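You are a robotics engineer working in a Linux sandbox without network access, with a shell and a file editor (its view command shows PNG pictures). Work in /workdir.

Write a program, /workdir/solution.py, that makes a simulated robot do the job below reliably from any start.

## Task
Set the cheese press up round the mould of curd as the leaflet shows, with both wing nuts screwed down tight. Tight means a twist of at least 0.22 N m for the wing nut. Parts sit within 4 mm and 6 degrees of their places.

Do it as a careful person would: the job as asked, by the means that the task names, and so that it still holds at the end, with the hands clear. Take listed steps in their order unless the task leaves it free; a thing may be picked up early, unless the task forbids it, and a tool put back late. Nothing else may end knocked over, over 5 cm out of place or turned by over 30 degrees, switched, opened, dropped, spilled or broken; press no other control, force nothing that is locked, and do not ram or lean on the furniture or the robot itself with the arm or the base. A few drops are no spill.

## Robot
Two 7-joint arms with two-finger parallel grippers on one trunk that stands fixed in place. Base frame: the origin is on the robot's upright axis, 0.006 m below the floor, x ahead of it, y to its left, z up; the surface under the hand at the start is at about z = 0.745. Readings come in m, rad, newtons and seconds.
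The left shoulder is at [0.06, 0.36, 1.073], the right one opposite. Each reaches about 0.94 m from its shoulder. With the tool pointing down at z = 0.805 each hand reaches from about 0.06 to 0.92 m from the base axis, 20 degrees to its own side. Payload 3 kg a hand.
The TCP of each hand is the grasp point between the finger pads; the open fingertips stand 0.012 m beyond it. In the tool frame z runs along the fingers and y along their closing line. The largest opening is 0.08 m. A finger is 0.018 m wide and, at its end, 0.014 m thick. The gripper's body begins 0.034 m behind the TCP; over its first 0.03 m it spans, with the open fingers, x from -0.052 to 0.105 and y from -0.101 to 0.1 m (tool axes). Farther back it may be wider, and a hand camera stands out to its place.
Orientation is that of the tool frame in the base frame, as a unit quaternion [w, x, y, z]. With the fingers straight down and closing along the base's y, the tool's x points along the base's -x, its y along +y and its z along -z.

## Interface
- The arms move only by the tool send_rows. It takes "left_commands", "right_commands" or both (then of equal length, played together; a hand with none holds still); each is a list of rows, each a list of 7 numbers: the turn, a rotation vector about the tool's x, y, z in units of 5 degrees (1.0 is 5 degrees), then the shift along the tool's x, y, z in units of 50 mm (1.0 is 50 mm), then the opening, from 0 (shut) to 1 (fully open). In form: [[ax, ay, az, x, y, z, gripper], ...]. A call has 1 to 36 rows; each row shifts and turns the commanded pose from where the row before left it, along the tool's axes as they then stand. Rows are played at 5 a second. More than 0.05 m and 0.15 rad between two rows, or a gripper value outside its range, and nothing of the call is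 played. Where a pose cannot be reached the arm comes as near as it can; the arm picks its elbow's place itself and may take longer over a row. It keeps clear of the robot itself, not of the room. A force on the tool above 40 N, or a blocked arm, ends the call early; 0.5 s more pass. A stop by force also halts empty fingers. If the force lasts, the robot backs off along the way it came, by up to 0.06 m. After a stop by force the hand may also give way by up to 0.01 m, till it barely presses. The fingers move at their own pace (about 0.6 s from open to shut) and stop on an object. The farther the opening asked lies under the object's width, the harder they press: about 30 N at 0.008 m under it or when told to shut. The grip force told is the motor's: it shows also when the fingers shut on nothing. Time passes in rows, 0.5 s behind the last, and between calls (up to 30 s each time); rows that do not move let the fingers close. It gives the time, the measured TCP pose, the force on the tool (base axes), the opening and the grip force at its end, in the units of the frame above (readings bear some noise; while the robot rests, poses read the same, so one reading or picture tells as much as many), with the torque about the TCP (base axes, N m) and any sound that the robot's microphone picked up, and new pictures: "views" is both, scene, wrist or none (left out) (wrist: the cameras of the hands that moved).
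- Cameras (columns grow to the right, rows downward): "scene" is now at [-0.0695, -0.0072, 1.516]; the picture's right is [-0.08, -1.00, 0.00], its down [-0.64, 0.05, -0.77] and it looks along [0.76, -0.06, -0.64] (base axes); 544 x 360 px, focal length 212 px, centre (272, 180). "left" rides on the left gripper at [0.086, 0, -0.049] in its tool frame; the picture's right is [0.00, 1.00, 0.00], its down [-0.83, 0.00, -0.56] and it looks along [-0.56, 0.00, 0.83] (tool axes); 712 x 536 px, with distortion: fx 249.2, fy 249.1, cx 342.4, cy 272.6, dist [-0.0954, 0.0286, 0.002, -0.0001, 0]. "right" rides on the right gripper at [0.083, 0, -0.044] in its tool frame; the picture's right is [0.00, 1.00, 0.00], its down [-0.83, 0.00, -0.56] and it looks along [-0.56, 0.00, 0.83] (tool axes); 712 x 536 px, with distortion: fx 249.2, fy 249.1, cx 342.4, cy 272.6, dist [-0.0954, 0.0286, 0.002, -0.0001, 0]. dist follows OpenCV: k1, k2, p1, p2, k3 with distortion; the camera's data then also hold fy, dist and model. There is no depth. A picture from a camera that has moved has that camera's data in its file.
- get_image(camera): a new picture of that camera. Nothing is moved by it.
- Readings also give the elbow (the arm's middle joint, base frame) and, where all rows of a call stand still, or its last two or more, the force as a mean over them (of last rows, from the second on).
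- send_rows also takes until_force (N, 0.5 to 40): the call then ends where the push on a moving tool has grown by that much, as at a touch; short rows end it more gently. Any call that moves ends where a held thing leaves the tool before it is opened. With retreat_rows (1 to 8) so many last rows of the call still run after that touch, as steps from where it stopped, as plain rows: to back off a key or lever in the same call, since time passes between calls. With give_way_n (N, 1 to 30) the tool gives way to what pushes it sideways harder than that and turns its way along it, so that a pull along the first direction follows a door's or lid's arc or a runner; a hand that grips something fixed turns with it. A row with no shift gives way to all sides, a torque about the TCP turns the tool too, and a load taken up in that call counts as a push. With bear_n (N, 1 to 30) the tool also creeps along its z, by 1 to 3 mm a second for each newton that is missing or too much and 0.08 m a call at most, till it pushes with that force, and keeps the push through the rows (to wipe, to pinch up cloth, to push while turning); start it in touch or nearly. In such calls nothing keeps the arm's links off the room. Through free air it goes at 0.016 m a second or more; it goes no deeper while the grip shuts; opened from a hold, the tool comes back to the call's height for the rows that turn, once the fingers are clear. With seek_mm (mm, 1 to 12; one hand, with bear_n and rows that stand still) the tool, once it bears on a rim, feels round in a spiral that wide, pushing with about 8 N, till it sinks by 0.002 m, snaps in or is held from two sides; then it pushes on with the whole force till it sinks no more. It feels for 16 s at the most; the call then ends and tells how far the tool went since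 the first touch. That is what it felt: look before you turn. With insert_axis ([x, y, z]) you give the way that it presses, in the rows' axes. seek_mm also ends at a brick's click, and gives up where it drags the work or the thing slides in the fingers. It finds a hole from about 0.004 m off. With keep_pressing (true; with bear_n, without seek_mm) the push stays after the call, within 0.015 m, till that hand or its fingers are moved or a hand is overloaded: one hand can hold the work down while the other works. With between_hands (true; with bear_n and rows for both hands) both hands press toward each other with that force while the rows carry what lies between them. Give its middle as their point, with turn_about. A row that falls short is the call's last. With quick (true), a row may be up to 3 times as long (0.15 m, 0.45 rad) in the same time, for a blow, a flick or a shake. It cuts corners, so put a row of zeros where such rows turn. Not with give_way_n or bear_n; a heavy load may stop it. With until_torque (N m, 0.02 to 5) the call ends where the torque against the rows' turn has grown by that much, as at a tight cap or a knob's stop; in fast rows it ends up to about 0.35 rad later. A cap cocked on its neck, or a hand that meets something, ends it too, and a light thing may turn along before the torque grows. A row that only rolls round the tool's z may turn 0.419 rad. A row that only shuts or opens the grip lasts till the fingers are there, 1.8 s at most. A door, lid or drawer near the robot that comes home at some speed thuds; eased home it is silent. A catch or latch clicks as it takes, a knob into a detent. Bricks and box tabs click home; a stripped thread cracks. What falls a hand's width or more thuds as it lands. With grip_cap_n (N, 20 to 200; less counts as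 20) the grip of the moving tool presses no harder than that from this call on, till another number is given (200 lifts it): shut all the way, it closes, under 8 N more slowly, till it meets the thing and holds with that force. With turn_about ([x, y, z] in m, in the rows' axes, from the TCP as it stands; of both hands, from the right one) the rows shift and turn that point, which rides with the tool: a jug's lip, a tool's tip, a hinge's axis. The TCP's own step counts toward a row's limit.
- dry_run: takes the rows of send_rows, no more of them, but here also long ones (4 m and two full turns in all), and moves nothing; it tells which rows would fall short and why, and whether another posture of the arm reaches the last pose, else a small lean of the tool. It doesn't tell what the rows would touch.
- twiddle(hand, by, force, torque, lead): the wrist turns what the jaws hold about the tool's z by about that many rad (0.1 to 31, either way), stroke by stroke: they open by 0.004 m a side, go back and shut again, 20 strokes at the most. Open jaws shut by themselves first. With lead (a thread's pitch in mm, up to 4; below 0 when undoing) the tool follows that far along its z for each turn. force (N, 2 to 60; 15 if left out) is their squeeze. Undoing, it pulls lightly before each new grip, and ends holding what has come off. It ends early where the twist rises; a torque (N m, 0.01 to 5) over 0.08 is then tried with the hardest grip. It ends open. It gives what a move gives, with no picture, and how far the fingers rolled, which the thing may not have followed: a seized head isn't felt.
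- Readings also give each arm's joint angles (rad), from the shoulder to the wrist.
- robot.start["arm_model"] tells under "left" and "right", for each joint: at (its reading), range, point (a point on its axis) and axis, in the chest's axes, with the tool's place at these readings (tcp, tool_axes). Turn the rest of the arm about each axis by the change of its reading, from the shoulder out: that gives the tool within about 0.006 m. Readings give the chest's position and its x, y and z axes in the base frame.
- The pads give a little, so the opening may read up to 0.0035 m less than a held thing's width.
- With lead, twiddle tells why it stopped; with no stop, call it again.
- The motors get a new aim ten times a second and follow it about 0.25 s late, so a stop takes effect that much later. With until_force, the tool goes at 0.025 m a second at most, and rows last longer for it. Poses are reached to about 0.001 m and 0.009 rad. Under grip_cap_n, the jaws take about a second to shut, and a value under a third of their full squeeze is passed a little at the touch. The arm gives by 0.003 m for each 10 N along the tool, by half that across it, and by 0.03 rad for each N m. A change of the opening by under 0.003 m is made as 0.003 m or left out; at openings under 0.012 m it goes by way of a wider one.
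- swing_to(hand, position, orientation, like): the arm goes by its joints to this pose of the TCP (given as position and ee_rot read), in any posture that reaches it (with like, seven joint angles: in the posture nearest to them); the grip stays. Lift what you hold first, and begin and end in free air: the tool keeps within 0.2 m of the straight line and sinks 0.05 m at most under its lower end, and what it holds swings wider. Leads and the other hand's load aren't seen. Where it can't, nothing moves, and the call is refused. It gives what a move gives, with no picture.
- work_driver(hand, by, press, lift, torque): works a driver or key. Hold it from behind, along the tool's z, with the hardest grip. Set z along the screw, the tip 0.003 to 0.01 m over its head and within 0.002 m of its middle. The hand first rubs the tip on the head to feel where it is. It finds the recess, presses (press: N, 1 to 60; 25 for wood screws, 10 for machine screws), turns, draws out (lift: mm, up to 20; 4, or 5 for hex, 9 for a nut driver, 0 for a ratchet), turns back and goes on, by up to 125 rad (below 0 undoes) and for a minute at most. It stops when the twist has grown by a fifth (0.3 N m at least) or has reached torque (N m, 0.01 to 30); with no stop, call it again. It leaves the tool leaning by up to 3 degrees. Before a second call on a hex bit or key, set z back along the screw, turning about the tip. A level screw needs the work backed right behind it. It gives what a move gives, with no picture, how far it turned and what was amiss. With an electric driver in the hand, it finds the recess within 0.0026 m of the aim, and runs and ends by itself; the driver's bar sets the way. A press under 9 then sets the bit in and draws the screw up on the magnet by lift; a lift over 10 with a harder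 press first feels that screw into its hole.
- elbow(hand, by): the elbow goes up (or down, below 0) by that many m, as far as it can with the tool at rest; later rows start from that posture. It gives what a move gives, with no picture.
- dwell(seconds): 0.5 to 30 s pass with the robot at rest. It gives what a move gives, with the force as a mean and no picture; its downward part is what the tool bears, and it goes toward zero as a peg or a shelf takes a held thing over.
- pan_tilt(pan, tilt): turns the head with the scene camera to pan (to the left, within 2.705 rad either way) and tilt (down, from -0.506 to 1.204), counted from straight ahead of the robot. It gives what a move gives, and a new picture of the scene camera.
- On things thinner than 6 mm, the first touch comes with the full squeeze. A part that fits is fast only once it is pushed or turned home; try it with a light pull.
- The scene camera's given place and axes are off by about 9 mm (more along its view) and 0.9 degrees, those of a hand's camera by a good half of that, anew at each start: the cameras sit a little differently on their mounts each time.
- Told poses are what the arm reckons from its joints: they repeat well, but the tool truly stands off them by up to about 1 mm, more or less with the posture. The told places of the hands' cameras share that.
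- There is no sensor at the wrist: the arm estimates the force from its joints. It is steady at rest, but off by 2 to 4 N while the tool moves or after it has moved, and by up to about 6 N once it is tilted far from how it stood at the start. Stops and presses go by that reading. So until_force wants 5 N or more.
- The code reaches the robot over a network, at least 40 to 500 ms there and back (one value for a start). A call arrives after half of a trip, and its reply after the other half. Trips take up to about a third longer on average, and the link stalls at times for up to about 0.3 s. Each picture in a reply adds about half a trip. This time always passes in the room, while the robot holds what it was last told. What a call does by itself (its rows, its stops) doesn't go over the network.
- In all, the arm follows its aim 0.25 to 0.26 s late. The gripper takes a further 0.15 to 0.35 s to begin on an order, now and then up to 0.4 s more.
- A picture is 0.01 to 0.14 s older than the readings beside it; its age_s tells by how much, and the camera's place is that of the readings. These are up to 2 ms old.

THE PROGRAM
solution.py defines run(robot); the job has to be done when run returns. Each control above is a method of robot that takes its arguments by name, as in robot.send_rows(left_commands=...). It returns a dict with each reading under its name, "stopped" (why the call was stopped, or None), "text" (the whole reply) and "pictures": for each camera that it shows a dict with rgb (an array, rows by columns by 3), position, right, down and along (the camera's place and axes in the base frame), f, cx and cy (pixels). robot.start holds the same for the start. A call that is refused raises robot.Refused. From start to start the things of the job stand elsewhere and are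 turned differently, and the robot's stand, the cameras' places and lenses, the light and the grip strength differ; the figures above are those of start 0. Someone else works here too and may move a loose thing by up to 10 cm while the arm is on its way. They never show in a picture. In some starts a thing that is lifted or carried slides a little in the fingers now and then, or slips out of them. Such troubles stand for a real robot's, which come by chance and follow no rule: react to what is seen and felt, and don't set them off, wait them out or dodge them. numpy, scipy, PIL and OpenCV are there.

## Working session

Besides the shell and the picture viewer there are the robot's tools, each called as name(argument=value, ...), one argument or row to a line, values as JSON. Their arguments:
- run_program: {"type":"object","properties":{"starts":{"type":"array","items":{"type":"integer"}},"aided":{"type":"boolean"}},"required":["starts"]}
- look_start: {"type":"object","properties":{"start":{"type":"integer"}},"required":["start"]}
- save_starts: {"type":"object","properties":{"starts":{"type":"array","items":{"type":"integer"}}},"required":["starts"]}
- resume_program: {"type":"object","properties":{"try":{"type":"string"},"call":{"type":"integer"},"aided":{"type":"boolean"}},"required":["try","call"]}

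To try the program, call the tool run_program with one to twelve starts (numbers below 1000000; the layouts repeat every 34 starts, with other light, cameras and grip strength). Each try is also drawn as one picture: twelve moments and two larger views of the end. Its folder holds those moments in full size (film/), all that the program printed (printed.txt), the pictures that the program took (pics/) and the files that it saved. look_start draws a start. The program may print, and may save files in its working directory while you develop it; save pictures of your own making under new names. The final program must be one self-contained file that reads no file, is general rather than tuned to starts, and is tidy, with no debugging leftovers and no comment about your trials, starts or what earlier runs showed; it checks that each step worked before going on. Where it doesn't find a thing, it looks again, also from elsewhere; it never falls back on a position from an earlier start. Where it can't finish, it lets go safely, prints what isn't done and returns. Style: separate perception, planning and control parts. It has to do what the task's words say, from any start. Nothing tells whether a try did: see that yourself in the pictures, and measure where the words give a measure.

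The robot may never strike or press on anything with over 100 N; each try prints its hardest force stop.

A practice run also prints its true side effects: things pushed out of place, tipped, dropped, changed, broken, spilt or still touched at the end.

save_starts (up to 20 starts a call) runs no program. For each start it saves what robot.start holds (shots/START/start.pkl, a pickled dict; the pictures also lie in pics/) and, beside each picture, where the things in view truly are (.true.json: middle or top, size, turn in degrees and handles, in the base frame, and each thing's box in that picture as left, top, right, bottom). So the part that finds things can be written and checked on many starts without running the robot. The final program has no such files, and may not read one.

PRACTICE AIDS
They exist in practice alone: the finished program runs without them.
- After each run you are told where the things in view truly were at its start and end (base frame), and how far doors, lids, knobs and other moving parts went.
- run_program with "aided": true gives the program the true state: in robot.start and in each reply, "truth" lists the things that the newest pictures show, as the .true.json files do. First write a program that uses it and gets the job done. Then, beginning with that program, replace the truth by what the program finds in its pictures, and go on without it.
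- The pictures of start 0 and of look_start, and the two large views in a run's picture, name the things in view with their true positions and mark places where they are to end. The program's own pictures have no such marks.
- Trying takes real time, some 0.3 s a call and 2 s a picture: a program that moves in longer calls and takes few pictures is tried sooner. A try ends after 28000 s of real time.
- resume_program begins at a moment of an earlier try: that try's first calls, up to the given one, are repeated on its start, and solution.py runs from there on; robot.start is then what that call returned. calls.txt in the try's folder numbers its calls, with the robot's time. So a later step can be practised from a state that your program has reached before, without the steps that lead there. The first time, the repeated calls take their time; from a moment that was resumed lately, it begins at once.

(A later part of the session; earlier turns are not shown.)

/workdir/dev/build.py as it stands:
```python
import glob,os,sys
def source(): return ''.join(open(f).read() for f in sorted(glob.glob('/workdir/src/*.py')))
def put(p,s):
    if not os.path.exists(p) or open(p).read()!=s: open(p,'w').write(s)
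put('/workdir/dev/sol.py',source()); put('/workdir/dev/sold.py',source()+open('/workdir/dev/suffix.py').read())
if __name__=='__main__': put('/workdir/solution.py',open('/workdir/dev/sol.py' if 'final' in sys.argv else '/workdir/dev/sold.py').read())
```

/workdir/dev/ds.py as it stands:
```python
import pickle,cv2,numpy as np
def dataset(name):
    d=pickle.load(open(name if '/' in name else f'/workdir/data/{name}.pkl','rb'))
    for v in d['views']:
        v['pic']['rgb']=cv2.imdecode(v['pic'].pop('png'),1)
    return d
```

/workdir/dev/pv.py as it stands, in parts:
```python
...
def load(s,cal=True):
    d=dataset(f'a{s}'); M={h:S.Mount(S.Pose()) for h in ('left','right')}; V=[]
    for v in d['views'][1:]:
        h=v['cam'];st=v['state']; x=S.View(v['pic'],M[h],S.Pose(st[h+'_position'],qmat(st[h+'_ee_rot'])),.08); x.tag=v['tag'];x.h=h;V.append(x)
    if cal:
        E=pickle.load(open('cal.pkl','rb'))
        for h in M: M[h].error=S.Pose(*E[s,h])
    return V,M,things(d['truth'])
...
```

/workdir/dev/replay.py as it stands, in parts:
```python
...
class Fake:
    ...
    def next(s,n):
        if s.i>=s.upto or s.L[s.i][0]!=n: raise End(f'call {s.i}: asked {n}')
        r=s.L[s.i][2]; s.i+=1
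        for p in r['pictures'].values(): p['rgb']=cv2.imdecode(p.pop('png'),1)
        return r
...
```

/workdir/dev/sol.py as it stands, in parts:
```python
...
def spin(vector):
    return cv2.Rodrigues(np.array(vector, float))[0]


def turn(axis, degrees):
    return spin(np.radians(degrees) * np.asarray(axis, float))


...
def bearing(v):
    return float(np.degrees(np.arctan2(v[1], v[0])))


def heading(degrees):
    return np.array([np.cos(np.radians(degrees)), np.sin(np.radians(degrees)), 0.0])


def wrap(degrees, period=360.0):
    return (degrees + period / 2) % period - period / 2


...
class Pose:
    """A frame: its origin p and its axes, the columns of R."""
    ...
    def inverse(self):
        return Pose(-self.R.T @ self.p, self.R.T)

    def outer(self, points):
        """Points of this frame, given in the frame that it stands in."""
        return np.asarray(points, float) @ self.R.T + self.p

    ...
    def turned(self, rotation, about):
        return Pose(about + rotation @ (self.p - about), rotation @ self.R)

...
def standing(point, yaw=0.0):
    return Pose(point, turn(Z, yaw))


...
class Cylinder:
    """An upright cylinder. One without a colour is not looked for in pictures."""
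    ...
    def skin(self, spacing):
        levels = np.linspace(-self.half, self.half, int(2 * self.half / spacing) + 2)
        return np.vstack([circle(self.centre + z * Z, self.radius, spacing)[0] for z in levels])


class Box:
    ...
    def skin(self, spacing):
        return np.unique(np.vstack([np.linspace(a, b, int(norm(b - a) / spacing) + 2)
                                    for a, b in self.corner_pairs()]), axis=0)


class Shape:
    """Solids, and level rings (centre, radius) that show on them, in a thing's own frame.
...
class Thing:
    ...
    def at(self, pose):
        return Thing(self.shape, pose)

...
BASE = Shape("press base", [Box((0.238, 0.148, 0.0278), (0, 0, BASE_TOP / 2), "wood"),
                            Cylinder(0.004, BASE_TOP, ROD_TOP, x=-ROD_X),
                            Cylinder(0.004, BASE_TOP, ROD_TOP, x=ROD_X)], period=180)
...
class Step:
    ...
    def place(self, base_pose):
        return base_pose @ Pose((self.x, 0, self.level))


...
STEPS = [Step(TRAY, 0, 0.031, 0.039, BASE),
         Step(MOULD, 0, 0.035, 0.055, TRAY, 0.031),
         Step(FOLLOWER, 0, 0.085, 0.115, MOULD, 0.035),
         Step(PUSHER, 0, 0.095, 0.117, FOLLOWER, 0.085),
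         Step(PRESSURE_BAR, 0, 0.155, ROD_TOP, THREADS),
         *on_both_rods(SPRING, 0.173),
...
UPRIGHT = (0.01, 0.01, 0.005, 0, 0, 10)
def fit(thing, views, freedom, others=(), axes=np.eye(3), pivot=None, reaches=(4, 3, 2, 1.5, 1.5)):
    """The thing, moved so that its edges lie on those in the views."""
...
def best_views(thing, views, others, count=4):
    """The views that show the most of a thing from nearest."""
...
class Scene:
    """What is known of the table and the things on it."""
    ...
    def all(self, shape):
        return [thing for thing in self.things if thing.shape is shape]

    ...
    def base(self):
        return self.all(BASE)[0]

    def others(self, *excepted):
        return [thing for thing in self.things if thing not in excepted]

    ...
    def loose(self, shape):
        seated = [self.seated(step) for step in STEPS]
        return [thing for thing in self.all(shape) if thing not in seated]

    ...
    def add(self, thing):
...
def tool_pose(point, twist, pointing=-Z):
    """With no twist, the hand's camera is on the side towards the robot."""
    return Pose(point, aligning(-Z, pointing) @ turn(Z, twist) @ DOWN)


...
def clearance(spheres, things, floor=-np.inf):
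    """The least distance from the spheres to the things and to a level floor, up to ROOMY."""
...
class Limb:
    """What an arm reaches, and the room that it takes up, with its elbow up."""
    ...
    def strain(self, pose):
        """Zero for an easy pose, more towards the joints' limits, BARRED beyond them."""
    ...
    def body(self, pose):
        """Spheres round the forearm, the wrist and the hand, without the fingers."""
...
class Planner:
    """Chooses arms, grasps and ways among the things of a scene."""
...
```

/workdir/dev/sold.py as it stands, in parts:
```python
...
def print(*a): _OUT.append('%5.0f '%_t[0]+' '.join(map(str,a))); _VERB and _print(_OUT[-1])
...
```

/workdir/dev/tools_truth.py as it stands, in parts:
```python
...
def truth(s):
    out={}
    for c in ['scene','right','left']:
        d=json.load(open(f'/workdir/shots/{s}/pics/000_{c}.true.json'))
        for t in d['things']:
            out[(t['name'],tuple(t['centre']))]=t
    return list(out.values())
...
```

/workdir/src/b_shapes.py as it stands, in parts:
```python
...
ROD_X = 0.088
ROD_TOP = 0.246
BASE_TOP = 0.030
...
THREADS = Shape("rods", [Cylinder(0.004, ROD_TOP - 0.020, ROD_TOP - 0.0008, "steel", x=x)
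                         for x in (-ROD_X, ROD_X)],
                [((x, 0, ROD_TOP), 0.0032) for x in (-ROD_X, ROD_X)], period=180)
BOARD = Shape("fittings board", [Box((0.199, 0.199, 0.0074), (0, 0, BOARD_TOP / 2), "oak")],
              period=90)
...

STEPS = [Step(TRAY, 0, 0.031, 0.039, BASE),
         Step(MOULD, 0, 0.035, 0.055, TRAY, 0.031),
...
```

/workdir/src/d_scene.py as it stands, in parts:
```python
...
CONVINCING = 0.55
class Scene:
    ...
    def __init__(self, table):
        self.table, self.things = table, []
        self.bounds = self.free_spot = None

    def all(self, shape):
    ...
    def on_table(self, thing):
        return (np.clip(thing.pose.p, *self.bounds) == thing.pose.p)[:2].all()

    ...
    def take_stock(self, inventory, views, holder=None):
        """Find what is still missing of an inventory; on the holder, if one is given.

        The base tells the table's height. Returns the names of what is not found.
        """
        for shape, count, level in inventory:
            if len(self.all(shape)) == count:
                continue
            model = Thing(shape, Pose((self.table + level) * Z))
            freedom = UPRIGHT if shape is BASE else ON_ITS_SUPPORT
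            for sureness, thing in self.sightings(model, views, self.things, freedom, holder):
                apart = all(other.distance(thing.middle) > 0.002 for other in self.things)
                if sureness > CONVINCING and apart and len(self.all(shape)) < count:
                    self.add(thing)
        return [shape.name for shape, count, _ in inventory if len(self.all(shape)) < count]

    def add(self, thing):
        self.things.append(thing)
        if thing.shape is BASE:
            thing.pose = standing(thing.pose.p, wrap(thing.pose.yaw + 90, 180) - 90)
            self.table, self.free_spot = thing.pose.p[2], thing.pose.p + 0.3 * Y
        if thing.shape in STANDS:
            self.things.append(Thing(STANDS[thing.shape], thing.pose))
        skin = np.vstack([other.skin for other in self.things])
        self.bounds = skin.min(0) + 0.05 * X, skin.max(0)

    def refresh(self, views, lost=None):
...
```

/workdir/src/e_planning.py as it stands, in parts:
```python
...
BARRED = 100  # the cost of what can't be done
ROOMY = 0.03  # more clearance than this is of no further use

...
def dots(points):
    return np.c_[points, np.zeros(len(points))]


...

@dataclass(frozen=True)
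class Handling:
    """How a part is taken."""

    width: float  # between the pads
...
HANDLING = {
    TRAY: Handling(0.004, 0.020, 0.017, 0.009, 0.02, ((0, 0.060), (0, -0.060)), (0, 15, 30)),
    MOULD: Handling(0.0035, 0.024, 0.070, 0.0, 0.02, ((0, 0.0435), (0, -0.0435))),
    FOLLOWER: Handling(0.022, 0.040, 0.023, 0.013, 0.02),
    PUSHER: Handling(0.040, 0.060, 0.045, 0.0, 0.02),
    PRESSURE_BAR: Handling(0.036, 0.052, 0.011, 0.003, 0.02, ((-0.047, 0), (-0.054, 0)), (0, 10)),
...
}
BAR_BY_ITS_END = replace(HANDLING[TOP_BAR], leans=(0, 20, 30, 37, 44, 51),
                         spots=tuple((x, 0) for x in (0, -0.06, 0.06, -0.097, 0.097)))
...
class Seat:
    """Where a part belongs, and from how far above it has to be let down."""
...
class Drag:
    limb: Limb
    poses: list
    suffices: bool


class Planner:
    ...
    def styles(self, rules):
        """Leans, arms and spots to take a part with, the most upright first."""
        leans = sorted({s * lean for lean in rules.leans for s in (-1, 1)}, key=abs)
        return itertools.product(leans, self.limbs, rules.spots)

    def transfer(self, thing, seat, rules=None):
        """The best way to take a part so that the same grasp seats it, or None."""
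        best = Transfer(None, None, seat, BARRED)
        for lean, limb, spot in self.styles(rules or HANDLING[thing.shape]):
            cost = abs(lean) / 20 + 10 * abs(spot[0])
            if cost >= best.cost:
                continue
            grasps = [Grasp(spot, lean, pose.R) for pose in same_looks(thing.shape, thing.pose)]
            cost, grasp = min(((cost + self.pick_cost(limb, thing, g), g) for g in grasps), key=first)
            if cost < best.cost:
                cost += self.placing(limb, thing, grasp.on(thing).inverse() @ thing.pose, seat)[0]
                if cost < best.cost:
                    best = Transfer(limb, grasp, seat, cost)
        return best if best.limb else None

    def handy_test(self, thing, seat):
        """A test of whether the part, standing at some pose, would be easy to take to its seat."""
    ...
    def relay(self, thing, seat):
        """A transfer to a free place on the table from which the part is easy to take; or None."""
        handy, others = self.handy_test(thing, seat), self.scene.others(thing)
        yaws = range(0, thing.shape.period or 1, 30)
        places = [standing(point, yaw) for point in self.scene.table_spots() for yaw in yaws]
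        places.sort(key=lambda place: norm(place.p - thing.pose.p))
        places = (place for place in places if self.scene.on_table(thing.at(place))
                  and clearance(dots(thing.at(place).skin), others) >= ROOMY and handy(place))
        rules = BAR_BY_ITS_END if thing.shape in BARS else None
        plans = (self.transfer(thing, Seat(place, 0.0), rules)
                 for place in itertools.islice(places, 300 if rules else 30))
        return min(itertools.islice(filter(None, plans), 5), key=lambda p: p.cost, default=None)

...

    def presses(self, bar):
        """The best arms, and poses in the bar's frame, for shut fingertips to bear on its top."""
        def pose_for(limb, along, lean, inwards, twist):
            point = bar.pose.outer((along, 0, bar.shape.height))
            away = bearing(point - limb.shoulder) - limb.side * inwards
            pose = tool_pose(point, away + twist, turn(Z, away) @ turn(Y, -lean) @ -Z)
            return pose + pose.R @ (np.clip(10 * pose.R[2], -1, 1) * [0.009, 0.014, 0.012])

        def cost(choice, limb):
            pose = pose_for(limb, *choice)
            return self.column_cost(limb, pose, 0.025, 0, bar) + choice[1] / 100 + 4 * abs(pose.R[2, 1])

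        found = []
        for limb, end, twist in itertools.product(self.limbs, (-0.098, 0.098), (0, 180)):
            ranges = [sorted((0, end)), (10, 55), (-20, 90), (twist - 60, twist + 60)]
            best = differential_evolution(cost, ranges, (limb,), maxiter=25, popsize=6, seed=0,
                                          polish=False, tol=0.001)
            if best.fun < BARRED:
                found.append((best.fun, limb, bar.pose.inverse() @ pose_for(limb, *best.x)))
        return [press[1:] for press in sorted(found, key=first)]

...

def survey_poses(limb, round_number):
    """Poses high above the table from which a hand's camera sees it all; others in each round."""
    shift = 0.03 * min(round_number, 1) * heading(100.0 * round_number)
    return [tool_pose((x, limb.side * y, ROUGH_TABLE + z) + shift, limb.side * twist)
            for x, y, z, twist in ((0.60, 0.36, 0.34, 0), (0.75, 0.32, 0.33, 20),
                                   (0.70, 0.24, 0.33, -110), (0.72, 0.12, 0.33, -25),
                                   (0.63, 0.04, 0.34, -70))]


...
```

View /tmp/m.png

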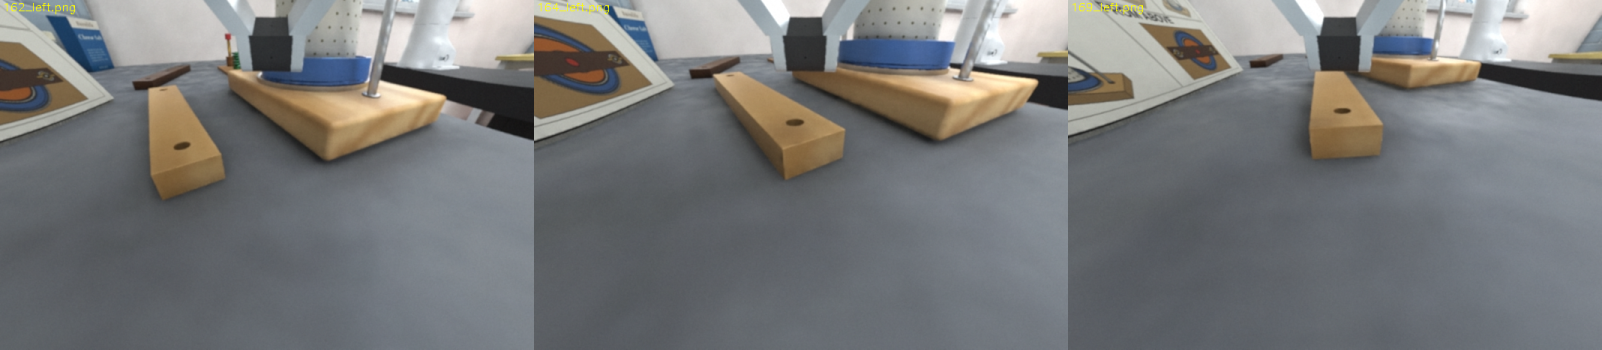

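```bash
cd /workdir/dev && cat tools_truth.py && python - <<'E'
import pickle,tools_truth as tt,numpy as np
D=pickle.load(open('leaflets.pkl','rb'))
for n in range(34):
    T={t['name']:t for t in tt.truth(n)}
    f=lambda k:'%6.3f %6.3f %4d'%(*T[k]['centre'][:2],T[k]['yaw']) if k in T else '-'
    print(n,'base',f('cheese press base'),'| pb',f('pressure bar'),'| tb',f('top bar'),'| bd',f('fittings board'),'| lf',(D[n]['centre'][:2],D[n]['yaw']) if n in D else f('leaflet'))
E
```

```text
import json,pickle,numpy as np
def truth(s):
    out={}
    for c in ['scene','right','left']:
        d=json.load(open(f'/workdir/shots/{s}/pics/000_{c}.true.json'))
        for t in d['things']:
            out[(t['name'],tuple(t['centre']))]=t
    return list(out.values())
def start(s):
    return pickle.load(open(f'/workdir/shots/{s}/start.pkl','rb'))
0 base  0.721 -0.097 -105 | pb  0.851 -0.090  -95 | tb  0.848 -0.396  -95 | bd  0.686 -0.366  -95 | lf ([1.009, -0.212], -99.0)
1 base  0.669  0.023  -76 | pb  0.828  0.055  -71 | tb  0.907 -0.233  -97 | bd  0.684 -0.268  -78 | lf ([1.061, 0.139], -98.0)
2 base  0.673 -0.006  -88 | pb  0.829 -0.020  -88 | tb  0.878 -0.269  -79 | bd  0.708 -0.268  -85 | lf ([1.039, -0.085], -84.0)
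3 base  0.713 -0.025  -94 | pb  0.840 -0.059 -100 | tb  0.851 -0.341 -100 | bd  0.634 -0.284 -103 | lf ([1.057, -0.099], -83.0)
4 base  0.672  0.032  -87 | pb  0.833  0.072  -97 | tb  0.861 -0.189  -72 | bd  0.687 -0.277  -97 | lf ([1.056, -0.059], -94.0)
5 base  0.688 -0.016  -85 | pb  0.857 -0.056  -87 | tb  0.857 -0.317  -94 | bd  0.689 -0.300  -98 | lf ([1.051, -0.139], -75.0)
6 base  0.648  0.007 -106 | pb  0.796  0.006  -91 | tb  0.836 -0.266  -90 | bd  0.679 -0.259  -81 | lf ([1.031, -0.098], -106.0)
7 base  0.672 -0.058 -107 | pb  0.877 -0.092  -91 | tb  0.858 -0.343 -112 | bd  0.638 -0.391 -115 | lf ([1.08, 0.009], -91.0)
8 base  0.700 -0.066 -102 | pb  0.840 -0.044  -92 | tb  0.914 -0.329  -83 | bd  0.677 -0.333  -97 | lf ([1.115, -0.066], -86.0)
9 base  0.693  0.010  -82 | pb  0.830  0.040  -84 | tb  0.865 -0.230  -80 | bd  0.682 -0.262  -75 | lf ([1.013, 0.014], -82.0)
10 base  0.713  0.066  -79 | pb  0.876  0.051  -85 | tb  0.892 -0.232  -92 | bd  0.724 -0.224  -84 | lf ([1.071, 0.209], -92.0)
11 base  0.673 -0.038  -73 | pb  0.860  0.012  -98 | tb  0.908 -0.245  -95 | bd  0.664 -0.316  -99 | lf ([1.084, 0.075], -82.0)
12 base  0.718  0.004  -89 | pb  0.842 -0.006  -92 | tb  0.862 -0.280  -77 | bd  0.675 -0.287  -71 | lf -
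13 base  0.686 -0.006  -73 | pb  0.862  0.030 -100 | tb  0.844 -0.251  -85 | bd  0.685 -0.306  -85 | lf -
14 base  0.663  0.079 -103 | pb  0.841  0.127  -85 | tb  0.858 -0.156  -84 | bd  0.711 -0.231  -75 | lf -
15 base  0.679  0.043  -90 | pb  0.834  0.052  -76 | tb  0.871 -0.188  -78 | bd  0.713 -0.242  -90 | lf -
16 base  0.697  0.076  -65 | pb  0.855  0.071  -88 | tb  0.877 -0.174  -84 | bd  0.745 -0.248  -84 | lf ([1.002, 0.202], -86.0)
17 base  0.673 -0.056 -104 | pb  0.832 -0.090 -105 | tb  0.814 -0.332  -94 | bd  0.652 -0.369  -91 | lf -
18 base  0.712 -0.038 -105 | pb  0.882 -0.083  -97 | tb  0.905 -0.321 -104 | bd  0.717 -0.349  -84 | lf -
19 base  0.665  0.001  -94 | pb  0.855 -0.028 -122 | tb  0.828 -0.277  -88 | bd  0.638 -0.253  -82 | lf -
20 base  0.668 -0.075  -92 | pb  0.832 -0.083  -98 | tb  0.778 -0.421  -85 | bd  0.591 -0.400  -99 | lf -
21 base  0.661 -0.011  -80 | pb  0.832 -0.007  -75 | tb  0.844 -0.307  -83 | bd  0.671 -0.314  -91 | lf -
22 base  0.684 -0.114 -108 | pb  0.853 -0.088 -109 | tb  0.826 -0.394  -99 | bd  0.661 -0.398  -89 | lf -
23 base  0.674  0.003  -86 | pb  0.856 -0.023  -87 | tb  0.899 -0.276  -78 | bd  0.664 -0.338  -90 | lf -
24 base  0.682 -0.074  -93 | pb  0.843 -0.026  -86 | tb  0.821 -0.291  -89 | bd  0.659 -0.365  -78 | lf -
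25 base  0.700 -0.056 -106 | pb  0.872 -0.043 -110 | tb  0.862 -0.388  -99 | bd  0.704 -0.390  -98 | lf -
26 base  0.682  0.041  -73 | pb  0.874  0.063  -79 | tb  0.898 -0.276  -84 | bd  0.715 -0.228  -74 | lf -
27 base  0.695  0.096  -73 | pb  0.849  0.069  -86 | tb  0.879 -0.172  -88 | bd  0.714 -0.213  -91 | lf -
28 base  0.701 -0.025  -86 | pb  0.829 -0.079  -95 | tb  0.855 -0.333  -93 | bd  0.689 -0.331  -75 | lf -
29 base  0.690  0.108  -84 | pb  0.841  0.101  -73 | tb  0.916 -0.177  -86 | bd  0.740 -0.233 -100 | lf -
30 base  0.673 -0.039  -99 | pb  0.832 -0.077 -100 | tb  0.854 -0.345  -82 | bd  0.647 -0.355  -73 | lf -
31 base  0.720  0.011  -93 | pb  0.838  0.042  -88 | tb  0.833 -0.288  -87 | bd  0.675 -0.270  -72 | lf -
32 base  0.711  0.048  -77 | pb  0.847  0.110  -88 | tb  0.837 -0.261  -83 | bd  0.680 -0.216  -82 | lf -
33 base  0.699  0.050  -92 | pb  0.831  0.042  -87 | tb  0.872 -0.253 -100 | bd  0.705 -0.241  -90 | lf -
```

```bash
cd /workdir/dev && cat > tscene.py <<'E'
import build, sol as S, numpy as np, tools_truth as tt, time, sys, cv2, pickle
np.set_printoptions(precision=3,suppress=True,linewidth=200)
SH={s.name:s for s in vars(S).values() if isinstance(s,S.Shape)}; SH['cheese press base']=S.BASE
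L=[S.Limb(1,np.array([.06,.36,1.073])),S.Limb(-1,np.array([.06,-.36,1.073]))]
def scene(n,upto=0):
    T={}
    for t in tt.truth(n):
        if t['name'] in SH and t['name']!='leaflet': T[t['name'],round(t['centre'][0],2),round(t['centre'][1],2)]=S.Thing(SH[t['name']],S.standing([*t['centre'][:2],t['foot_top_z'][0]],t['yaw']))
    s=S.Scene(.74)
    for t in T.values(): s.add(t)
    far=max(t.skin[:,0].max() for t in s.things if abs(t.pose.p[1]-s.base.pose.p[1])<.33)
    D=pickle.load(open('/workdir/dev/leaflets.pkl','rb'))
    s.add(S.Thing(S.LEAFLET,S.standing([*D[n]['centre'][:2],s.table],D[n]['yaw']) if n in D else S.standing([far+.03+.096,s.base.pose.p[1],s.table],-90)))
    for st in S.STEPS[:upto]:
        c=s.loose(st.shape)
        if c: c[0].pose=st.place(s.base.pose)
    return s,S.Planner(s,L)
E
python - <<'E'
from tscene import *
from scipy.optimize import differential_evolution as de
X,Y,Z=S.X,S.Y,S.Z
for n in (0,12,31,3):
  s,P=scene(n,4); bar=s.all(S.PRESSURE_BAR)[0]
  def pose_for(limb, along, lean, inwards, twist):
    point = bar.pose.outer((along, 0, bar.shape.height))
    away = S.bearing(point - limb.shoulder) - limb.side * inwards
    pose = S.tool_pose(point, away + twist, S.turn(Z, away) @ S.turn(Y, -lean) @ -Z)
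    return pose + pose.R @ (np.clip(10 * pose.R[2], -1, 1) * [0.009, 0.014, 0.012])
  for limb in L:
   for al in (.08,.1):
    al*=-limb.side
    def c(x):
        p=pose_for(limb,al,*x); st=limb.strain(p)
        return st if st>=100 else -S.clearance(limb.body(p),s.others(bar),s.table)*1000+st
    r=de(c,[(10,70),(-20,100),(-180,180)],maxiter=40,seed=0,polish=False); p=pose_for(limb,al,*r.x)
    print(n,limb.side,al,'%.1f'%r.fun,r.x,'strain %.2f'%limb.strain(p),[(t.shape.name,round(1000*S.clearance(limb.body(p),[t]))) for t in s.others(bar) if S.clearance(limb.body(p),[t])<.029])
E
```

```text
0 1 -0.08 -8.9 [  38.423   13.286 -122.034] strain 0.90 [('press base', 10), ('cheese mould', 24)]
0 1 -0.1 -13.4 [  42.386   27.219 -140.106] strain 0.97 [('press base', 14)]
0 -1 0.08 -9.5 [ 53.716  60.69  172.858] strain 1.24 [('press base', 11), ('whey tray', 11), ('cheese mould', 16), ('follower disc', 22), ('leaflet', 11)]
0 -1 0.1 -15.0 [ 54.873  54.81  173.017] strain 1.37 [('press base', 16), ('whey tray', 17), ('cheese mould', 24), ('press spring', 23), ('top bar', 25), ('fittings board', 19), ('leaflet', 16)]
12 1 -0.08 -15.3 [  48.384   66.617 -177.224] strain 1.82 [('press base', 17), ('whey tray', 28), ('leaflet', 17)]
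12 1 -0.1 -18.3 [  54.785   67.102 -163.493] strain 1.86 [('press base', 20), ('leaflet', 20)]
12 -1 0.08 -18.4 [ 42.849  70.258 178.416] strain 1.65 [('press base', 20), ('top bar', 20), ('leaflet', 20)]
12 -1 0.1 -23.8 [ 37.352  78.4   169.068] strain 1.64 [('press base', 26), ('top bar', 25), ('leaflet', 26)]
31 1 -0.08 -16.8 [ 37.7    73.444 135.791] strain 1.11 [('press base', 18), ('leaflet', 18)]
31 1 -0.1 -20.3 [ 34.641  76.647 134.214] strain 0.96 [('press base', 21), ('leaflet', 21)]
31 -1 0.08 4.9 [ 50.042  23.356 127.668] strain 0.38 [('press base', -5), ('whey tray', 10), ('cheese mould', 10), ('follower disc', 28), ('pusher block', 19), ('top bar', 23)]
31 -1 0.1 2.9 [ 48.439  57.486 -51.899] strain 0.91 [('press base', -2), ('cheese mould', 18), ('top bar', 12), ('fittings board', 13), ('leaflet', -2)]
3 1 -0.08 -4.3 [  58.278   56.856 -164.736] strain 2.66 [('press base', 7), ('whey tray', 7), ('cheese mould', 10), ('follower disc', 15), ('leaflet', 19)]
3 1 -0.1 1.8 [  50.708   16.227 -133.317] strain 0.03 [('press base', -2), ('whey tray', 29), ('cheese mould', 0), ('follower disc', 17), ('pusher block', 14)]
3 -1 0.08 -29.5 [ 39.851  74.253 177.03 ] strain 0.53 []
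3 -1 0.1 -29.7 [ 33.903  77.655 178.971] strain 0.29 []
```

```bash
cd /workdir/dev && cat > /tmp/cov.py <<'E'
from tscene import *
from scipy.optimize import differential_evolution as de
X,Y,Z=S.X,S.Y,S.Z
for n in map(int,sys.argv[1:]):
 o=[]
 for sh,up in ((S.PRESSURE_BAR,4),(S.TOP_BAR,7)):
  s,P=scene(n,up); bar=s.all(sh)[0]
  def press(limb, along, lean, inwards, twist):
    point = bar.pose.outer((along, 0, bar.shape.height))
    away = S.bearing(point - limb.shoulder) - limb.side * inwards
    pose = S.tool_pose(point, away + twist, S.turn(Z, away) @ S.turn(Y, -lean) @ -Z)
    return pose + pose.R @ (np.clip(10 * pose.R[2], -1, 1) * [0.009, 0.014, 0.012])
  def grasp(limb, along, lean, side, flip):
    return bar.pose@S.Pose((along,0,.012),S.turn(X,side)@S.turn(Y,lean)@S.turn(Z,180*(flip>0))@S.DOWN)@S.Pose(-.005*Z)
  for f,b in ((press,[(-.085,.085),(10,60),(-20,100),(-180,180)]),(grasp,[(-.1,.1),(-60,60),(-13,13),(-1,1)])):
   res=[]
   for limb in L[sh is S.TOP_BAR:]:
    def c(x):
        p=f(limb,*x); st=limb.strain(p)
        return st if st>=100 else -S.clearance(limb.body(p),s.others(bar),s.table)*1000+st
    r=de(c,b,maxiter=25,seed=0,polish=False); res.append((r.fun,limb.side,r.x))
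   r=min(res,key=lambda r:r[0]); o.append('%s %5.0f %s %4.0f %3.0f %3.0f %4.0f'%(f.__name__[0],-r[0],'RL'[r[1]>0],r[2][0]*1000,*r[2][1:]))
 print('%2d'%n,' | '.join(o),flush=True)
E
cp /tmp/cov.py cov.py; (python cov.py $(seq 0 16) > /tmp/a.txt &  python cov.py $(seq 17 33) > /tmp/b.txt; wait); cat /tmp/a.txt /tmp/b.txt
```

```text
 0 p     9 L  -85  38  13 -120 | g    -4 R   99  36   5   -0 | p    30 R   63  14   0   32 | g    30 R  100  20   8   -0
 1 p    30 L  -84  31  81  174 | g    23 L  -99 -20 -13   -0 | p    30 R   40  30 -19  175 | g    10 R  100  30  13   -1
 2 p    28 R   82  38  79  164 | g    18 R  100  27  -0   -0 | p    30 R   48  22  11  155 | g    14 R  -60   4   8    1
 3 p    29 R   80  42  74  177 | g    27 R  100  33  -6   -0 | p    30 R   -7  14  39   60 | g    30 R   43  16   9    0
 4 p    29 L  -85  35  68 -176 | g    29 L  -99 -25   7    1 | p    30 R   47  36   0  159 | g    21 R   43  -0  13    0
 5 p    26 R   76  37  68  165 | g    18 R  100  26   9   -0 | p    30 R   63  12  41    8 | g    21 R  -44  13   2    0
 6 p    30 R   79  34  80  176 | g    25 L -100 -35  -6    0 | p    30 R  -69  12  21  -52 | g    30 R   93  26   3   -1
 7 p    29 R   78  42  48 -176 | g    24 R  100  21  10   -1 | p    30 R    2  13  43    9 | g    30 R  -14  10  10    1
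 8 p    28 R   83  48  78  167 | g    19 L  -99 -34  10    0 | p    30 R   16  31  -0  -36 | g  -102 R  -80   5  13   -1
 9 p    28 L  -78  35  78  147 | g    10 L -100 -42  12    0 | p    30 R  -36  24  38   22 | g    22 R  -52  15   9    0
10 p    24 L  -84  50  69 -165 | g    -4 L  -99 -35   6    0 | p    30 R   -7  24  -5  179 | g    25 R  100  20  11   -0
11 p    29 L  -84  32  44   36 | g    -1 R  100  46  -2   -0 | p    30 R   84  26 -12   22 | g  -102 R   64  29  11    1
12 p    18 R   85  41  70  178 | g     9 R   99  34  -0   -1 | p    30 R   23  17  29  -61 | g    23 R  -87  13   7   -1
13 p    18 L  -82  36  47 -135 | g    -4 R  100  44  -2   -0 | p    30 R   16  17  63   98 | g    24 R   17  -5  -1    0
14 p    29 L  -78  32  81  144 | g    21 L -100 -31  10    0 | p    30 R  -15  22  19  136 | g    13 R   14   6   8    0
15 p    29 L  -84  38  87 -174 | g    18 L -100 -35 -10    0 | p    30 R   70  24   9  158 | g    11 R   -4   8  12    0
16 p    16 L  -85  37  68  136 | g    -2 L  -99 -28  13   -1 | p    30 R   13  23 -19 -161 | g    12 R   22   9  12    1
17 p    30 R   75  34  79 -149 | g    20 R   99  25  -6   -1 | p    30 R   67  13  46  -62 | g    30 R    8   7  -6    0
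18 p    28 R   82  37  61  175 | g    22 R  100  33   5   -0 | p    30 R  -11  30   6  159 | g     5 R   43  16  10    1
19 p    29 R   84  35  77 -149 | g     2 R   71  52  -7   -0 | p    30 R   83  15  54  -43 | g    30 R   87  19   1   -0
20 p    20 R   83  54  58  165 | g     5 R  100  46   6   -1 | p    30 R   25  22  30  124 | g    30 R   94   9  -4   -1
21 p    29 L  -84  45  67 -167 | g    20 L -100 -32  -8    0 | p    30 R  -40  11  40   -2 | g    26 R  -23  -3  -2    0
22 p    28 R   84  47  87  164 | g    13 R  100  44 -10   -0 | p    30 R  -43  21  61  -56 | g    30 R  -34  18  -4    0
23 p    28 R   83  38  64  172 | g    17 R  100  27  10   -1 | p    30 R   36  41  -5  164 | g  -101 R  -80   5  13   -1
24 p    29 L  -84  42  51  159 | g    29 L -100 -30   6    1 | p    30 R  -15  20  94  -34 | g    30 R   15   7  -3    0
25 p    25 R   85  49  68  170 | g    16 R  100  40  -9   -0 | p    30 R  -12  14  17  150 | g    29 R  -99   4   8    1
26 p    29 L  -84  39  59 -176 | g    29 L -100 -31   2    0 | p    30 R   71  32   3  149 | g  -101 R  -11  14  13   -0
27 p    21 L  -80  48  77 -168 | g    10 L -100 -38  -3    0 | p    30 R   29  28  -9 -178 | g     7 R   85 -11  13    1
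28 p    27 R   82  44  58  178 | g    19 R   94  30   7   -0 | p    30 R  -33  11  -8  177 | g    30 R   99  18   8   -1
29 p    27 L  -82  46  91 -163 | g    13 L -100 -40 -11    1 | p    30 R   43  38  -4  175 | g  -103 R   66   6  12    1
30 p    30 R   85  29  83  -33 | g    25 R  100  21  -7   -0 | p    30 R  -43  22  27  -56 | g    30 R  -25  -1   8    0
31 p    13 L  -85  43  53  -41 | g    -1 L  -99 -27  13   -1 | p    30 R   76  31  63 -154 | g    30 R   95   8   8   -0
32 p    28 L  -83  26  81  123 | g     1 L  -99 -20  13   -1 | p    30 R   68  21  48 -133 | g    30 R   78  13   7   -0
33 p    23 R   81  45  66  170 | g    13 L -100 -37  -7    0 | p    30 R    3  18  23  143 | g    25 R  100  35   2   -0
```

```bash
cd /workdir/dev && python - <<'E'
from pv import *
C=S.Cylinder
R1=S.Shape('x',[C(.004,.0315,.2452,'steel',x=x) for x in (-.088,.088)]+[C(.008,.030,.0315,'steel',x=x) for x in (-.088,.088)],[((0,0,.036),.0675)]+[((x,0,.246),.0032) for x in (-.088,.088)],period=180)
R2=S.Shape('x',R1.solids+[S.BASE.solids[0]],R1.rings,period=180)
E=[]
for s in range(12):
    V,M,T=load(s); b=[t for t in T if t.shape is S.BASE][0]; vs=[v for v in V if v.tag=='survey']; o=[]
    g=S.fit(b,S.best_views(b,vs,[]),S.UPRIGHT)
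    for sh,vv in ((S.BASE,S.best_views(b,vs,[])),(R1,vs),(R2,vs),(S.THREADS,vs)):
        f=S.fit(S.Thing(sh,g.pose),vv,S.UPRIGHT); o+=[*(f.pose.p-b.pose.p)*1000,S.wrap(f.pose.yaw-b.pose.yaw)]
    print(s,np.array(o).round(1)); E.append(o)
print(np.mean(E,0),np.std(E,0),sep='\n')
E
```

```text
0 [-0.8  0.3  1.5  0.2 -0.2  0.4  0.2  0.2 -0.3  0.4  0.6  0.2 -0.   0.5  0.3  0.2]
1 [-0.1  0.3  0.8  0.4  0.4  0.2  0.2  0.5  0.3  0.2  0.5  0.5  0.4  0.6  0.3  0.5]
2 [-0.5 -0.1  1.3  0.3 -0.1 -0.4 -0.1  0.3 -0.2 -0.3  0.3  0.3 -0.3 -0.2 -0.   0.3]
3 [-1.2 -0.7  0.7 -0.1 -0.3 -0.4 -0.4 -0.1 -0.6 -0.5 -0.1 -0.1 -0.3 -0.4 -0.3 -0.1]
4 [-0.   0.   1.6  0.2  0.3 -0.5  0.8  0.2  0.2 -0.4  1.   0.2  0.2 -0.5  0.7  0.2]
5 [-1.1  1.2  2.1  0.4 -0.5  1.1  1.   0.4 -0.6  1.1  1.3  0.4 -0.4  1.2  0.8  0.4]
6 [ 0.7 -0.9  2.1  0.2  0.9 -0.8  1.3  0.3  0.9 -0.9  1.5  0.3  0.7 -0.5  1.2  0.4]
7 [-0.1  0.2  1.3 -0.1  0.3  0.   0.4 -0.2  0.2  0.1  0.7 -0.1  0.4 -0.   0.5 -0.1]
8 [-0.2  1.   0.4  0.3  0.1  0.8 -0.5  0.3  0.1  0.8 -0.   0.3  0.   0.8 -0.5  0.3]
9 [-0.3 -0.3  1.   0.   0.5 -0.6 -0.1  0.1  0.4 -0.5  0.1  0.1  0.2 -0.4  0.   0. ]
10 [-0.2  0.2  0.8 -0.4  0.2  0.  -0.3 -0.3  0.1  0.   0.2 -0.3  0.   0.1 -0.3 -0.4]
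11 [-0.6 -0.3  0.1 -0.4  0.1 -0.7 -1.2 -0.3  0.  -0.6 -0.6 -0.3  0.1 -0.6 -0.8 -0.4]
[-0.36  0.08  1.15  0.09  0.13 -0.08  0.1   0.13  0.05 -0.05  0.46  0.12  0.09  0.05  0.16  0.11]
[0.5  0.59 0.61 0.26 0.36 0.57 0.66 0.27 0.41 0.58 0.6  0.27 0.31 0.56 0.57 0.29]
```

```bash
cd /workdir && cp -r src /tmp/src_old && python - <<'E'
import re
def sub(f,a,b):
    s=open(f).read(); assert s.count(a)==1,(f,a,s.count(a)); open(f,'w').write(s.replace(a,b))
def between(f,a,b,new):
    s=open(f).read(); i=s.index(a); j=s.index(b,i); open(f,'w').write(s[:i]+new+s[j:])
open('dev/ed.py','w').write('''def sub(f,a,b):
    f=_f(f); s=open(f).read(); assert s.count(a)==1,(f,a,s.count(a)); open(f,'w').write(s.replace(a,b))
def between(f,a,b,new):
    f=_f(f); s=open(f).read(); assert s.count(a)==1,(f,a,s.count(a)); i=s.index(a); j=s.index(b,i+1) if b else len(s); open(f,'w').write(s[:i]+new+s[j:])
import glob
def _f(f): return f if '/' in f else glob.glob('/workdir/src/'+f+'_*')[0]
''')
f='src/b_shapes.py'
sub(f,'''BOARD = Shape(''','''IRONWORK = Shape("rods and ring",
                 [Cylinder(radius, BASE_TOP, top, "steel", x=x) for x in (-ROD_X, ROD_X)
                  for radius, top in ((0.004, ROD_TOP - 0.0008), (0.008, BASE_TOP + 0.0015))],
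                 [*THREADS.rings, ((0, 0, 0.036), 0.0675)], period=180)
BOARD = Shape(''')
sub(f,"0.039, BASE)","0.039, IRONWORK)")
f='src/d_scene.py'
sub(f,'''                if sureness > CONVINCING and apart and len(self.all(shape)) < count:
''','''                if sureness > CONVINCING and apart and len(self.all(shape)) < count:
                    if shape is BASE:
                        thing.pose = fit(Thing(IRONWORK, thing.pose), views, UPRIGHT).pose
''')
sub(f,"        self.bounds = self.free_spot = None\n","        self.bounds = None\n")
sub(f,"            self.table, self.free_spot = thing.pose.p[2], thing.pose.p + 0.3 * Y\n","            self.table = thing.pose.p[2]\n")
sub(f,"        self.bounds = skin.min(0) + 0.05 * X, skin.max(0)\n","        self.bounds = skin.min(0) + [0.05, -0.05, 0], skin.max(0)\n")
f='src/e_planning.py'
between(f,"BAR_BY_ITS_END = ","\n\n@dataclass(frozen=True)\nclass Grasp","")
sub(f,"    poses: list\n    suffices: bool\n","    press: Pose  # of the tool, in the bar's frame\n    track: list  # the bar's poses\n")
sub(f,"def transfer(self, thing, seat, rules=None):","def transfer(self, thing, seat):")
sub(f,"self.styles(rules or HANDLING[thing.shape])","self.styles(HANDLING[thing.shape])")
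between(f,"        rules = BAR_BY_ITS_END if","        return min(itertools.islice(filter","        plans = (self.transfer(thing, Seat(place, 0.0)) for place in itertools.islice(places, 30))\n")
between(f,"    def presses(self, bar):","def survey_poses",'''    def track(self, bar, along, handy):
        """The poses of a bar drawn by one point of it to where it is handy; [] if there is no way."""
        others = self.scene.others(bar)
        margin = min(0.012, clearance(dots(bar.skin), others) - 0.001)
        order, seen = itertools.count(), set()
        queue = [(0, next(order), [bar.pose])]
        while queue and len(seen) < 2500:
            spent, _, poses = heapq.heappop(queue)
            slid = bar.at(poses[-1])
            cell = (*np.round(slid.pose.p[:2] / 0.014), round(slid.pose.yaw / 8))
            if cell in seen or not self.scene.on_table(slid):
                continue
            room = clearance(dots(slid.skin), others)
            if room < margin:
                continue
            seen.add(cell)
            if len(poses) > 1 and handy(slid.pose):
                return poses
            point = slid.pose.outer(along * X)
            for pull in (DRAG_STEP * heading(way) for way in range(0, 360, 30)):
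                trailing = spin(along * pull[1] / (along ** 2 + 0.08 ** 2) * Z)
                pose = slid.pose.turned(trailing, point) + slid.pose.R @ pull
                heapq.heappush(queue, (spent + 1.5 - 0.5 * room / ROOMY, next(order), poses + [pose]))
        return []

    def press(self, limb, bar, along, track):
        """The cost, and the drag, of shut fingertips that take a bar as far as they can on a track."""
        others, point = self.scene.others(bar), bar.pose.outer((along, 0, bar.shape.height))

        def drag_for(choice):
            lean, inwards, twist = choice
            away = bearing(point - limb.shoulder) - limb.side * inwards
            pose = tool_pose(point, away + twist, turn(Z, away) @ turn(Y, -lean) @ -Z)
            pose += pose.R @ (np.clip(10 * pose.R[2], -1, 1) * [0.009, 0.014, 0.012])
            press, rooms = bar.pose.inverse() @ pose, []
            for pose in (pose + 0.025 * Z, *(place @ press for place in track)):
                strain = limb.strain(pose)
                room = 0 if strain > BARRED else clearance(limb.body(pose), others, self.scene.table)
                rooms.append(room - 0.002 * strain)
                if rooms[-1] < 0.002:
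                    break
            kept = [room for room in rooms if room >= 0.002]
            if len(kept) < 3:
                return BARRED + 3 - len(kept) - rooms[-1], None
            cost = len(track) - 0.7 * len(kept) + 4 * (1 - min(kept) / ROOMY) ** 2 + lean / 100
            return cost, Drag(limb, press, track[:len(kept) - 1])

        best = differential_evolution(lambda choice: drag_for(choice)[0],
                                      [(5, 58), (-20, 100), (-90, 270)],
                                      maxiter=20, popsize=10, tol=0, seed=0, polish=False)
        return drag_for(best.x)

    def drag(self, bar, seat):
        """A way to slide a bar to, or at least towards, where it is easy to take; or None."""
        handy, options = self.handy_test(bar, seat), [(BARRED, None)]
        for along in (-0.083, 0, 0.083):
            track = self.track(bar, along, handy)
            options += [self.press(limb, bar, along, track) for limb in self.limbs if track]
        return min(options, key=first)[1]


''')
sub(f,"ROOMY = 0.03 ","DRAG_STEP = 0.02\nROOMY = 0.03 ")
E
cd dev && cat > plantest.py <<'E'
from tscene import *
for n in map(int,sys.argv[1:]):
    o=[]
    for up in (4,7):
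        sc,P=scene(n,up); st=S.STEPS[up]; t=sc.all(st.shape)[0]; seat=S.Seat(st.place(sc.base.pose),st.entry-st.level); tr=P.transfer(t,seat); msg=''
        while (tr is None or tr.cost>4.5) and len(msg)<200:
            t0=time.time(); d=P.drag(t,seat); p0=t.pose
            if not d: msg+='[NODRAG]';break
            room=min(S.clearance(d.limb.body(p@d.press),sc.others(t),sc.table) for p in d.track); t.pose=d.track[-1]
            msg+='[%s a%d room%d lean%d %d,%d,%d %.0fs]'%('RL'[d.limb.side>0],100*d.press.p[0],1000*room,180-d.press.tilt,*(100*(t.pose.p-p0.p)[:2]).round(),round(t.pose.yaw-p0.yaw),time.time()-t0);tr=P.transfer(t,seat)
        o.append(msg+('%s%d c%.1f'%('RL'[tr.limb.side>0],tr.grasp.lean,tr.cost) if tr else 'NONE'))
    print(n,' || '.join(o),flush=True)
E
(timeout 560 python plantest.py $(seq 0 16) > /tmp/a.txt 2>&1 &  timeout 560 python plantest.py $(seq 17 33) > /tmp/b.txt 2>&1; wait); cat /tmp/a.txt /tmp/b.txt
```

```text
0 [L a-8 room6 lean40 1,2,-4 8s][L a-7 room11 lean45 1,2,-4 8s][NODRAG]NONE || [R a8 room30 lean5 -1,-7,-3 5s]R0 c1.4
1 [L a-7 room21 lean37 0,11,-20 6s]L0 c3.3 || [R a6 room23 lean17 -3,1,-21 7s]R-10 c2.1
2 [L a-8 room23 lean51 0,19,0 5s]L0 c2.6 || [R a8 room30 lean15 -2,-8,-20 10s]R-10 c2.3
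3 [R a8 room29 lean39 1,2,4 6s][R a8 room19 lean46 1,1,6 5s][R a8 room19 lean54 1,3,6 5s][L a-8 room24 lean51 -3,17,7 3s]L0 c2.8 || R0 c1.0
4 [L a-8 room28 lean34 0,12,6 5s]L0 c3.1 || [R a8 room23 lean13 -3,2,-19 9s]R10 c2.2
5 [L a-8 room13 lean57 -2,22,4 4s]L0 c2.9 || R-10 c3.4
6 [L a-8 room14 lean46 3,16,-7 6s]L0 c3.3 || [R a-8 room30 lean5 0,-6,0 4s]R0 c1.3
7 [R a8 room17 lean35 -6,-14,-17 6s]R0 c2.7 || R0 c1.0
8 [L a-8 room17 lean53 -1,16,10 5s]L0 c3.1 || [R a0 room23 lean32 -7,5,0 5s]R0 c1.2
9 [L a-7 room23 lean34 -1,15,0 4s]L0 c3.4 || [R a8 room26 lean10 -2,7,-14 7s]R-10 c2.3
10 [L a-8 room8 lean57 -3,20,7 4s]L0 c3.0 || [R a8 room30 lean14 -3,-9,-17 9s]R-10 c1.7
11 [L a-8 room28 lean37 -3,10,16 4s]L0 c3.0 || [R a7 room28 lean19 -3,1,-21 5s]R-10 c2.2
12 [L a-8 room16 lean47 -1,20,4 4s]L0 c3.2 || [R a0 room29 lean5 -3,2,0 4s]R0 c1.0
13 [L a-7 room22 lean36 -2,12,24 4s]L0 c3.1 || R0 c1.7
14 [L a-7 room30 lean29 -1,13,-4 5s]L0 c3.3 || [R a7 room14 lean16 0,-20,-17 13s]R0 c1.6
15 [L a-8 room20 lean47 0,16,-13 5s]L0 c3.5 || [R a7 room28 lean16 -1,-14,-20 10s]R-10 c2.3
16 [L a-7 room15 lean37 -4,17,5 5s]L0 c3.2 || [R a9 room5 lean29 -1,-20,-31 18s]R0 c1.6
17 [R a7 room24 lean30 1,0,7 4s][R a7 room20 lean34 1,2,4 4s][R a7 room15 lean38 1,2,4 4s][L a-7 room4 lean48 -2,18,13 4s]L0 c3.0 || R0 c0.8
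18 [R a8 room27 lean40 1,2,4 5s][R a8 room16 lean55 1,1,6 5s][NODRAG]NONE || [R a7 room25 lean16 -4,-12,-10 9s]R-10 c2.2
19 [R a8 room26 lean36 1,-1,7 7s][R a8 room25 lean36 1,0,7 6s][R a8 room24 lean39 1,1,6 7s][R a8 room22 lean43 1,2,4 6s][R a8 room5 lean56 1,0,7 6s][NODRAG]NONE || R10 c0.7
20 [L a-7 room4 lean49 -2,18,17 6s]L0 c3.0 || R0 c0.3
21 [L a-7 room13 lean41 -1,16,-8 5s]L0 c3.2 || R0 c1.2
22 [R a8 room23 lean47 0,-2,4 6s][R a8 room21 lean45 1,0,7 6s][R a8 room18 lean50 1,0,7 5s][R a8 room14 lean53 1,1,6 5s][R a8 room15 lean57 0,2,4 4s][L a-7 room9 lean51 -7,15,17 5s]L0 c2.7 || R0 c0.7
23 [L a-8 room25 lean49 -2,19,4 5s]L0 c3.0 || [R a0 room30 lean17 -6,0,0 4s]R0 c1.0
24 [L a-7 room30 lean35 -2,13,4 4s]L0 c3.1 || R0 c0.9
25 [R a8 room21 lean53 0,-1,6 9s][NODRAG]NONE || [R a8 room30 lean5 -3,-10,-10 8s]R-10 c1.7
26 [L a-7 room29 lean37 -3,13,4 4s]L0 c3.3 || [R a8 room30 lean18 -3,-3,-24 8s]R-10 c1.9
27 [L a-8 room20 lean50 0,16,-5 5s][L a-7 room28 lean5 0,3,3 3s]L0 c3.3 || [R a8 room30 lean12 -2,-13,-19 9s]R-10 c2.0
28 [R a8 room14 lean50 1,3,7 4s][R a8 room11 lean43 0,2,4 3s][L a-8 room13 lean50 0,2,0 4s][L a-8 room9 lean43 -1,16,3 4s]L0 c3.2 || R10 c3.9
29 [L a-8 room12 lean54 -1,18,-10 6s]L0 c3.4 || [R a7 room11 lean29 -2,-6,-12 15s][R a7 room28 lean14 -4,-10,-13 6s]R-10 c1.7
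30 [R a8 room20 lean50 2,7,14 6s][L a-8 room30 lean38 -2,15,4 4s]L0 c3.1 || R10 c1.6
31 [L a-7 room13 lean38 0,17,3 3s]L0 c3.0 || R0 c2.0
32 [L a-7 room26 lean26 -1,13,3 3s]L0 c3.4 || R-10 c2.6
33 [L a-8 room14 lean49 0,19,-5 4s]L0 c3.1 || [R a8 room29 lean5 -1,-8,0 4s]R-10 c2.1
```

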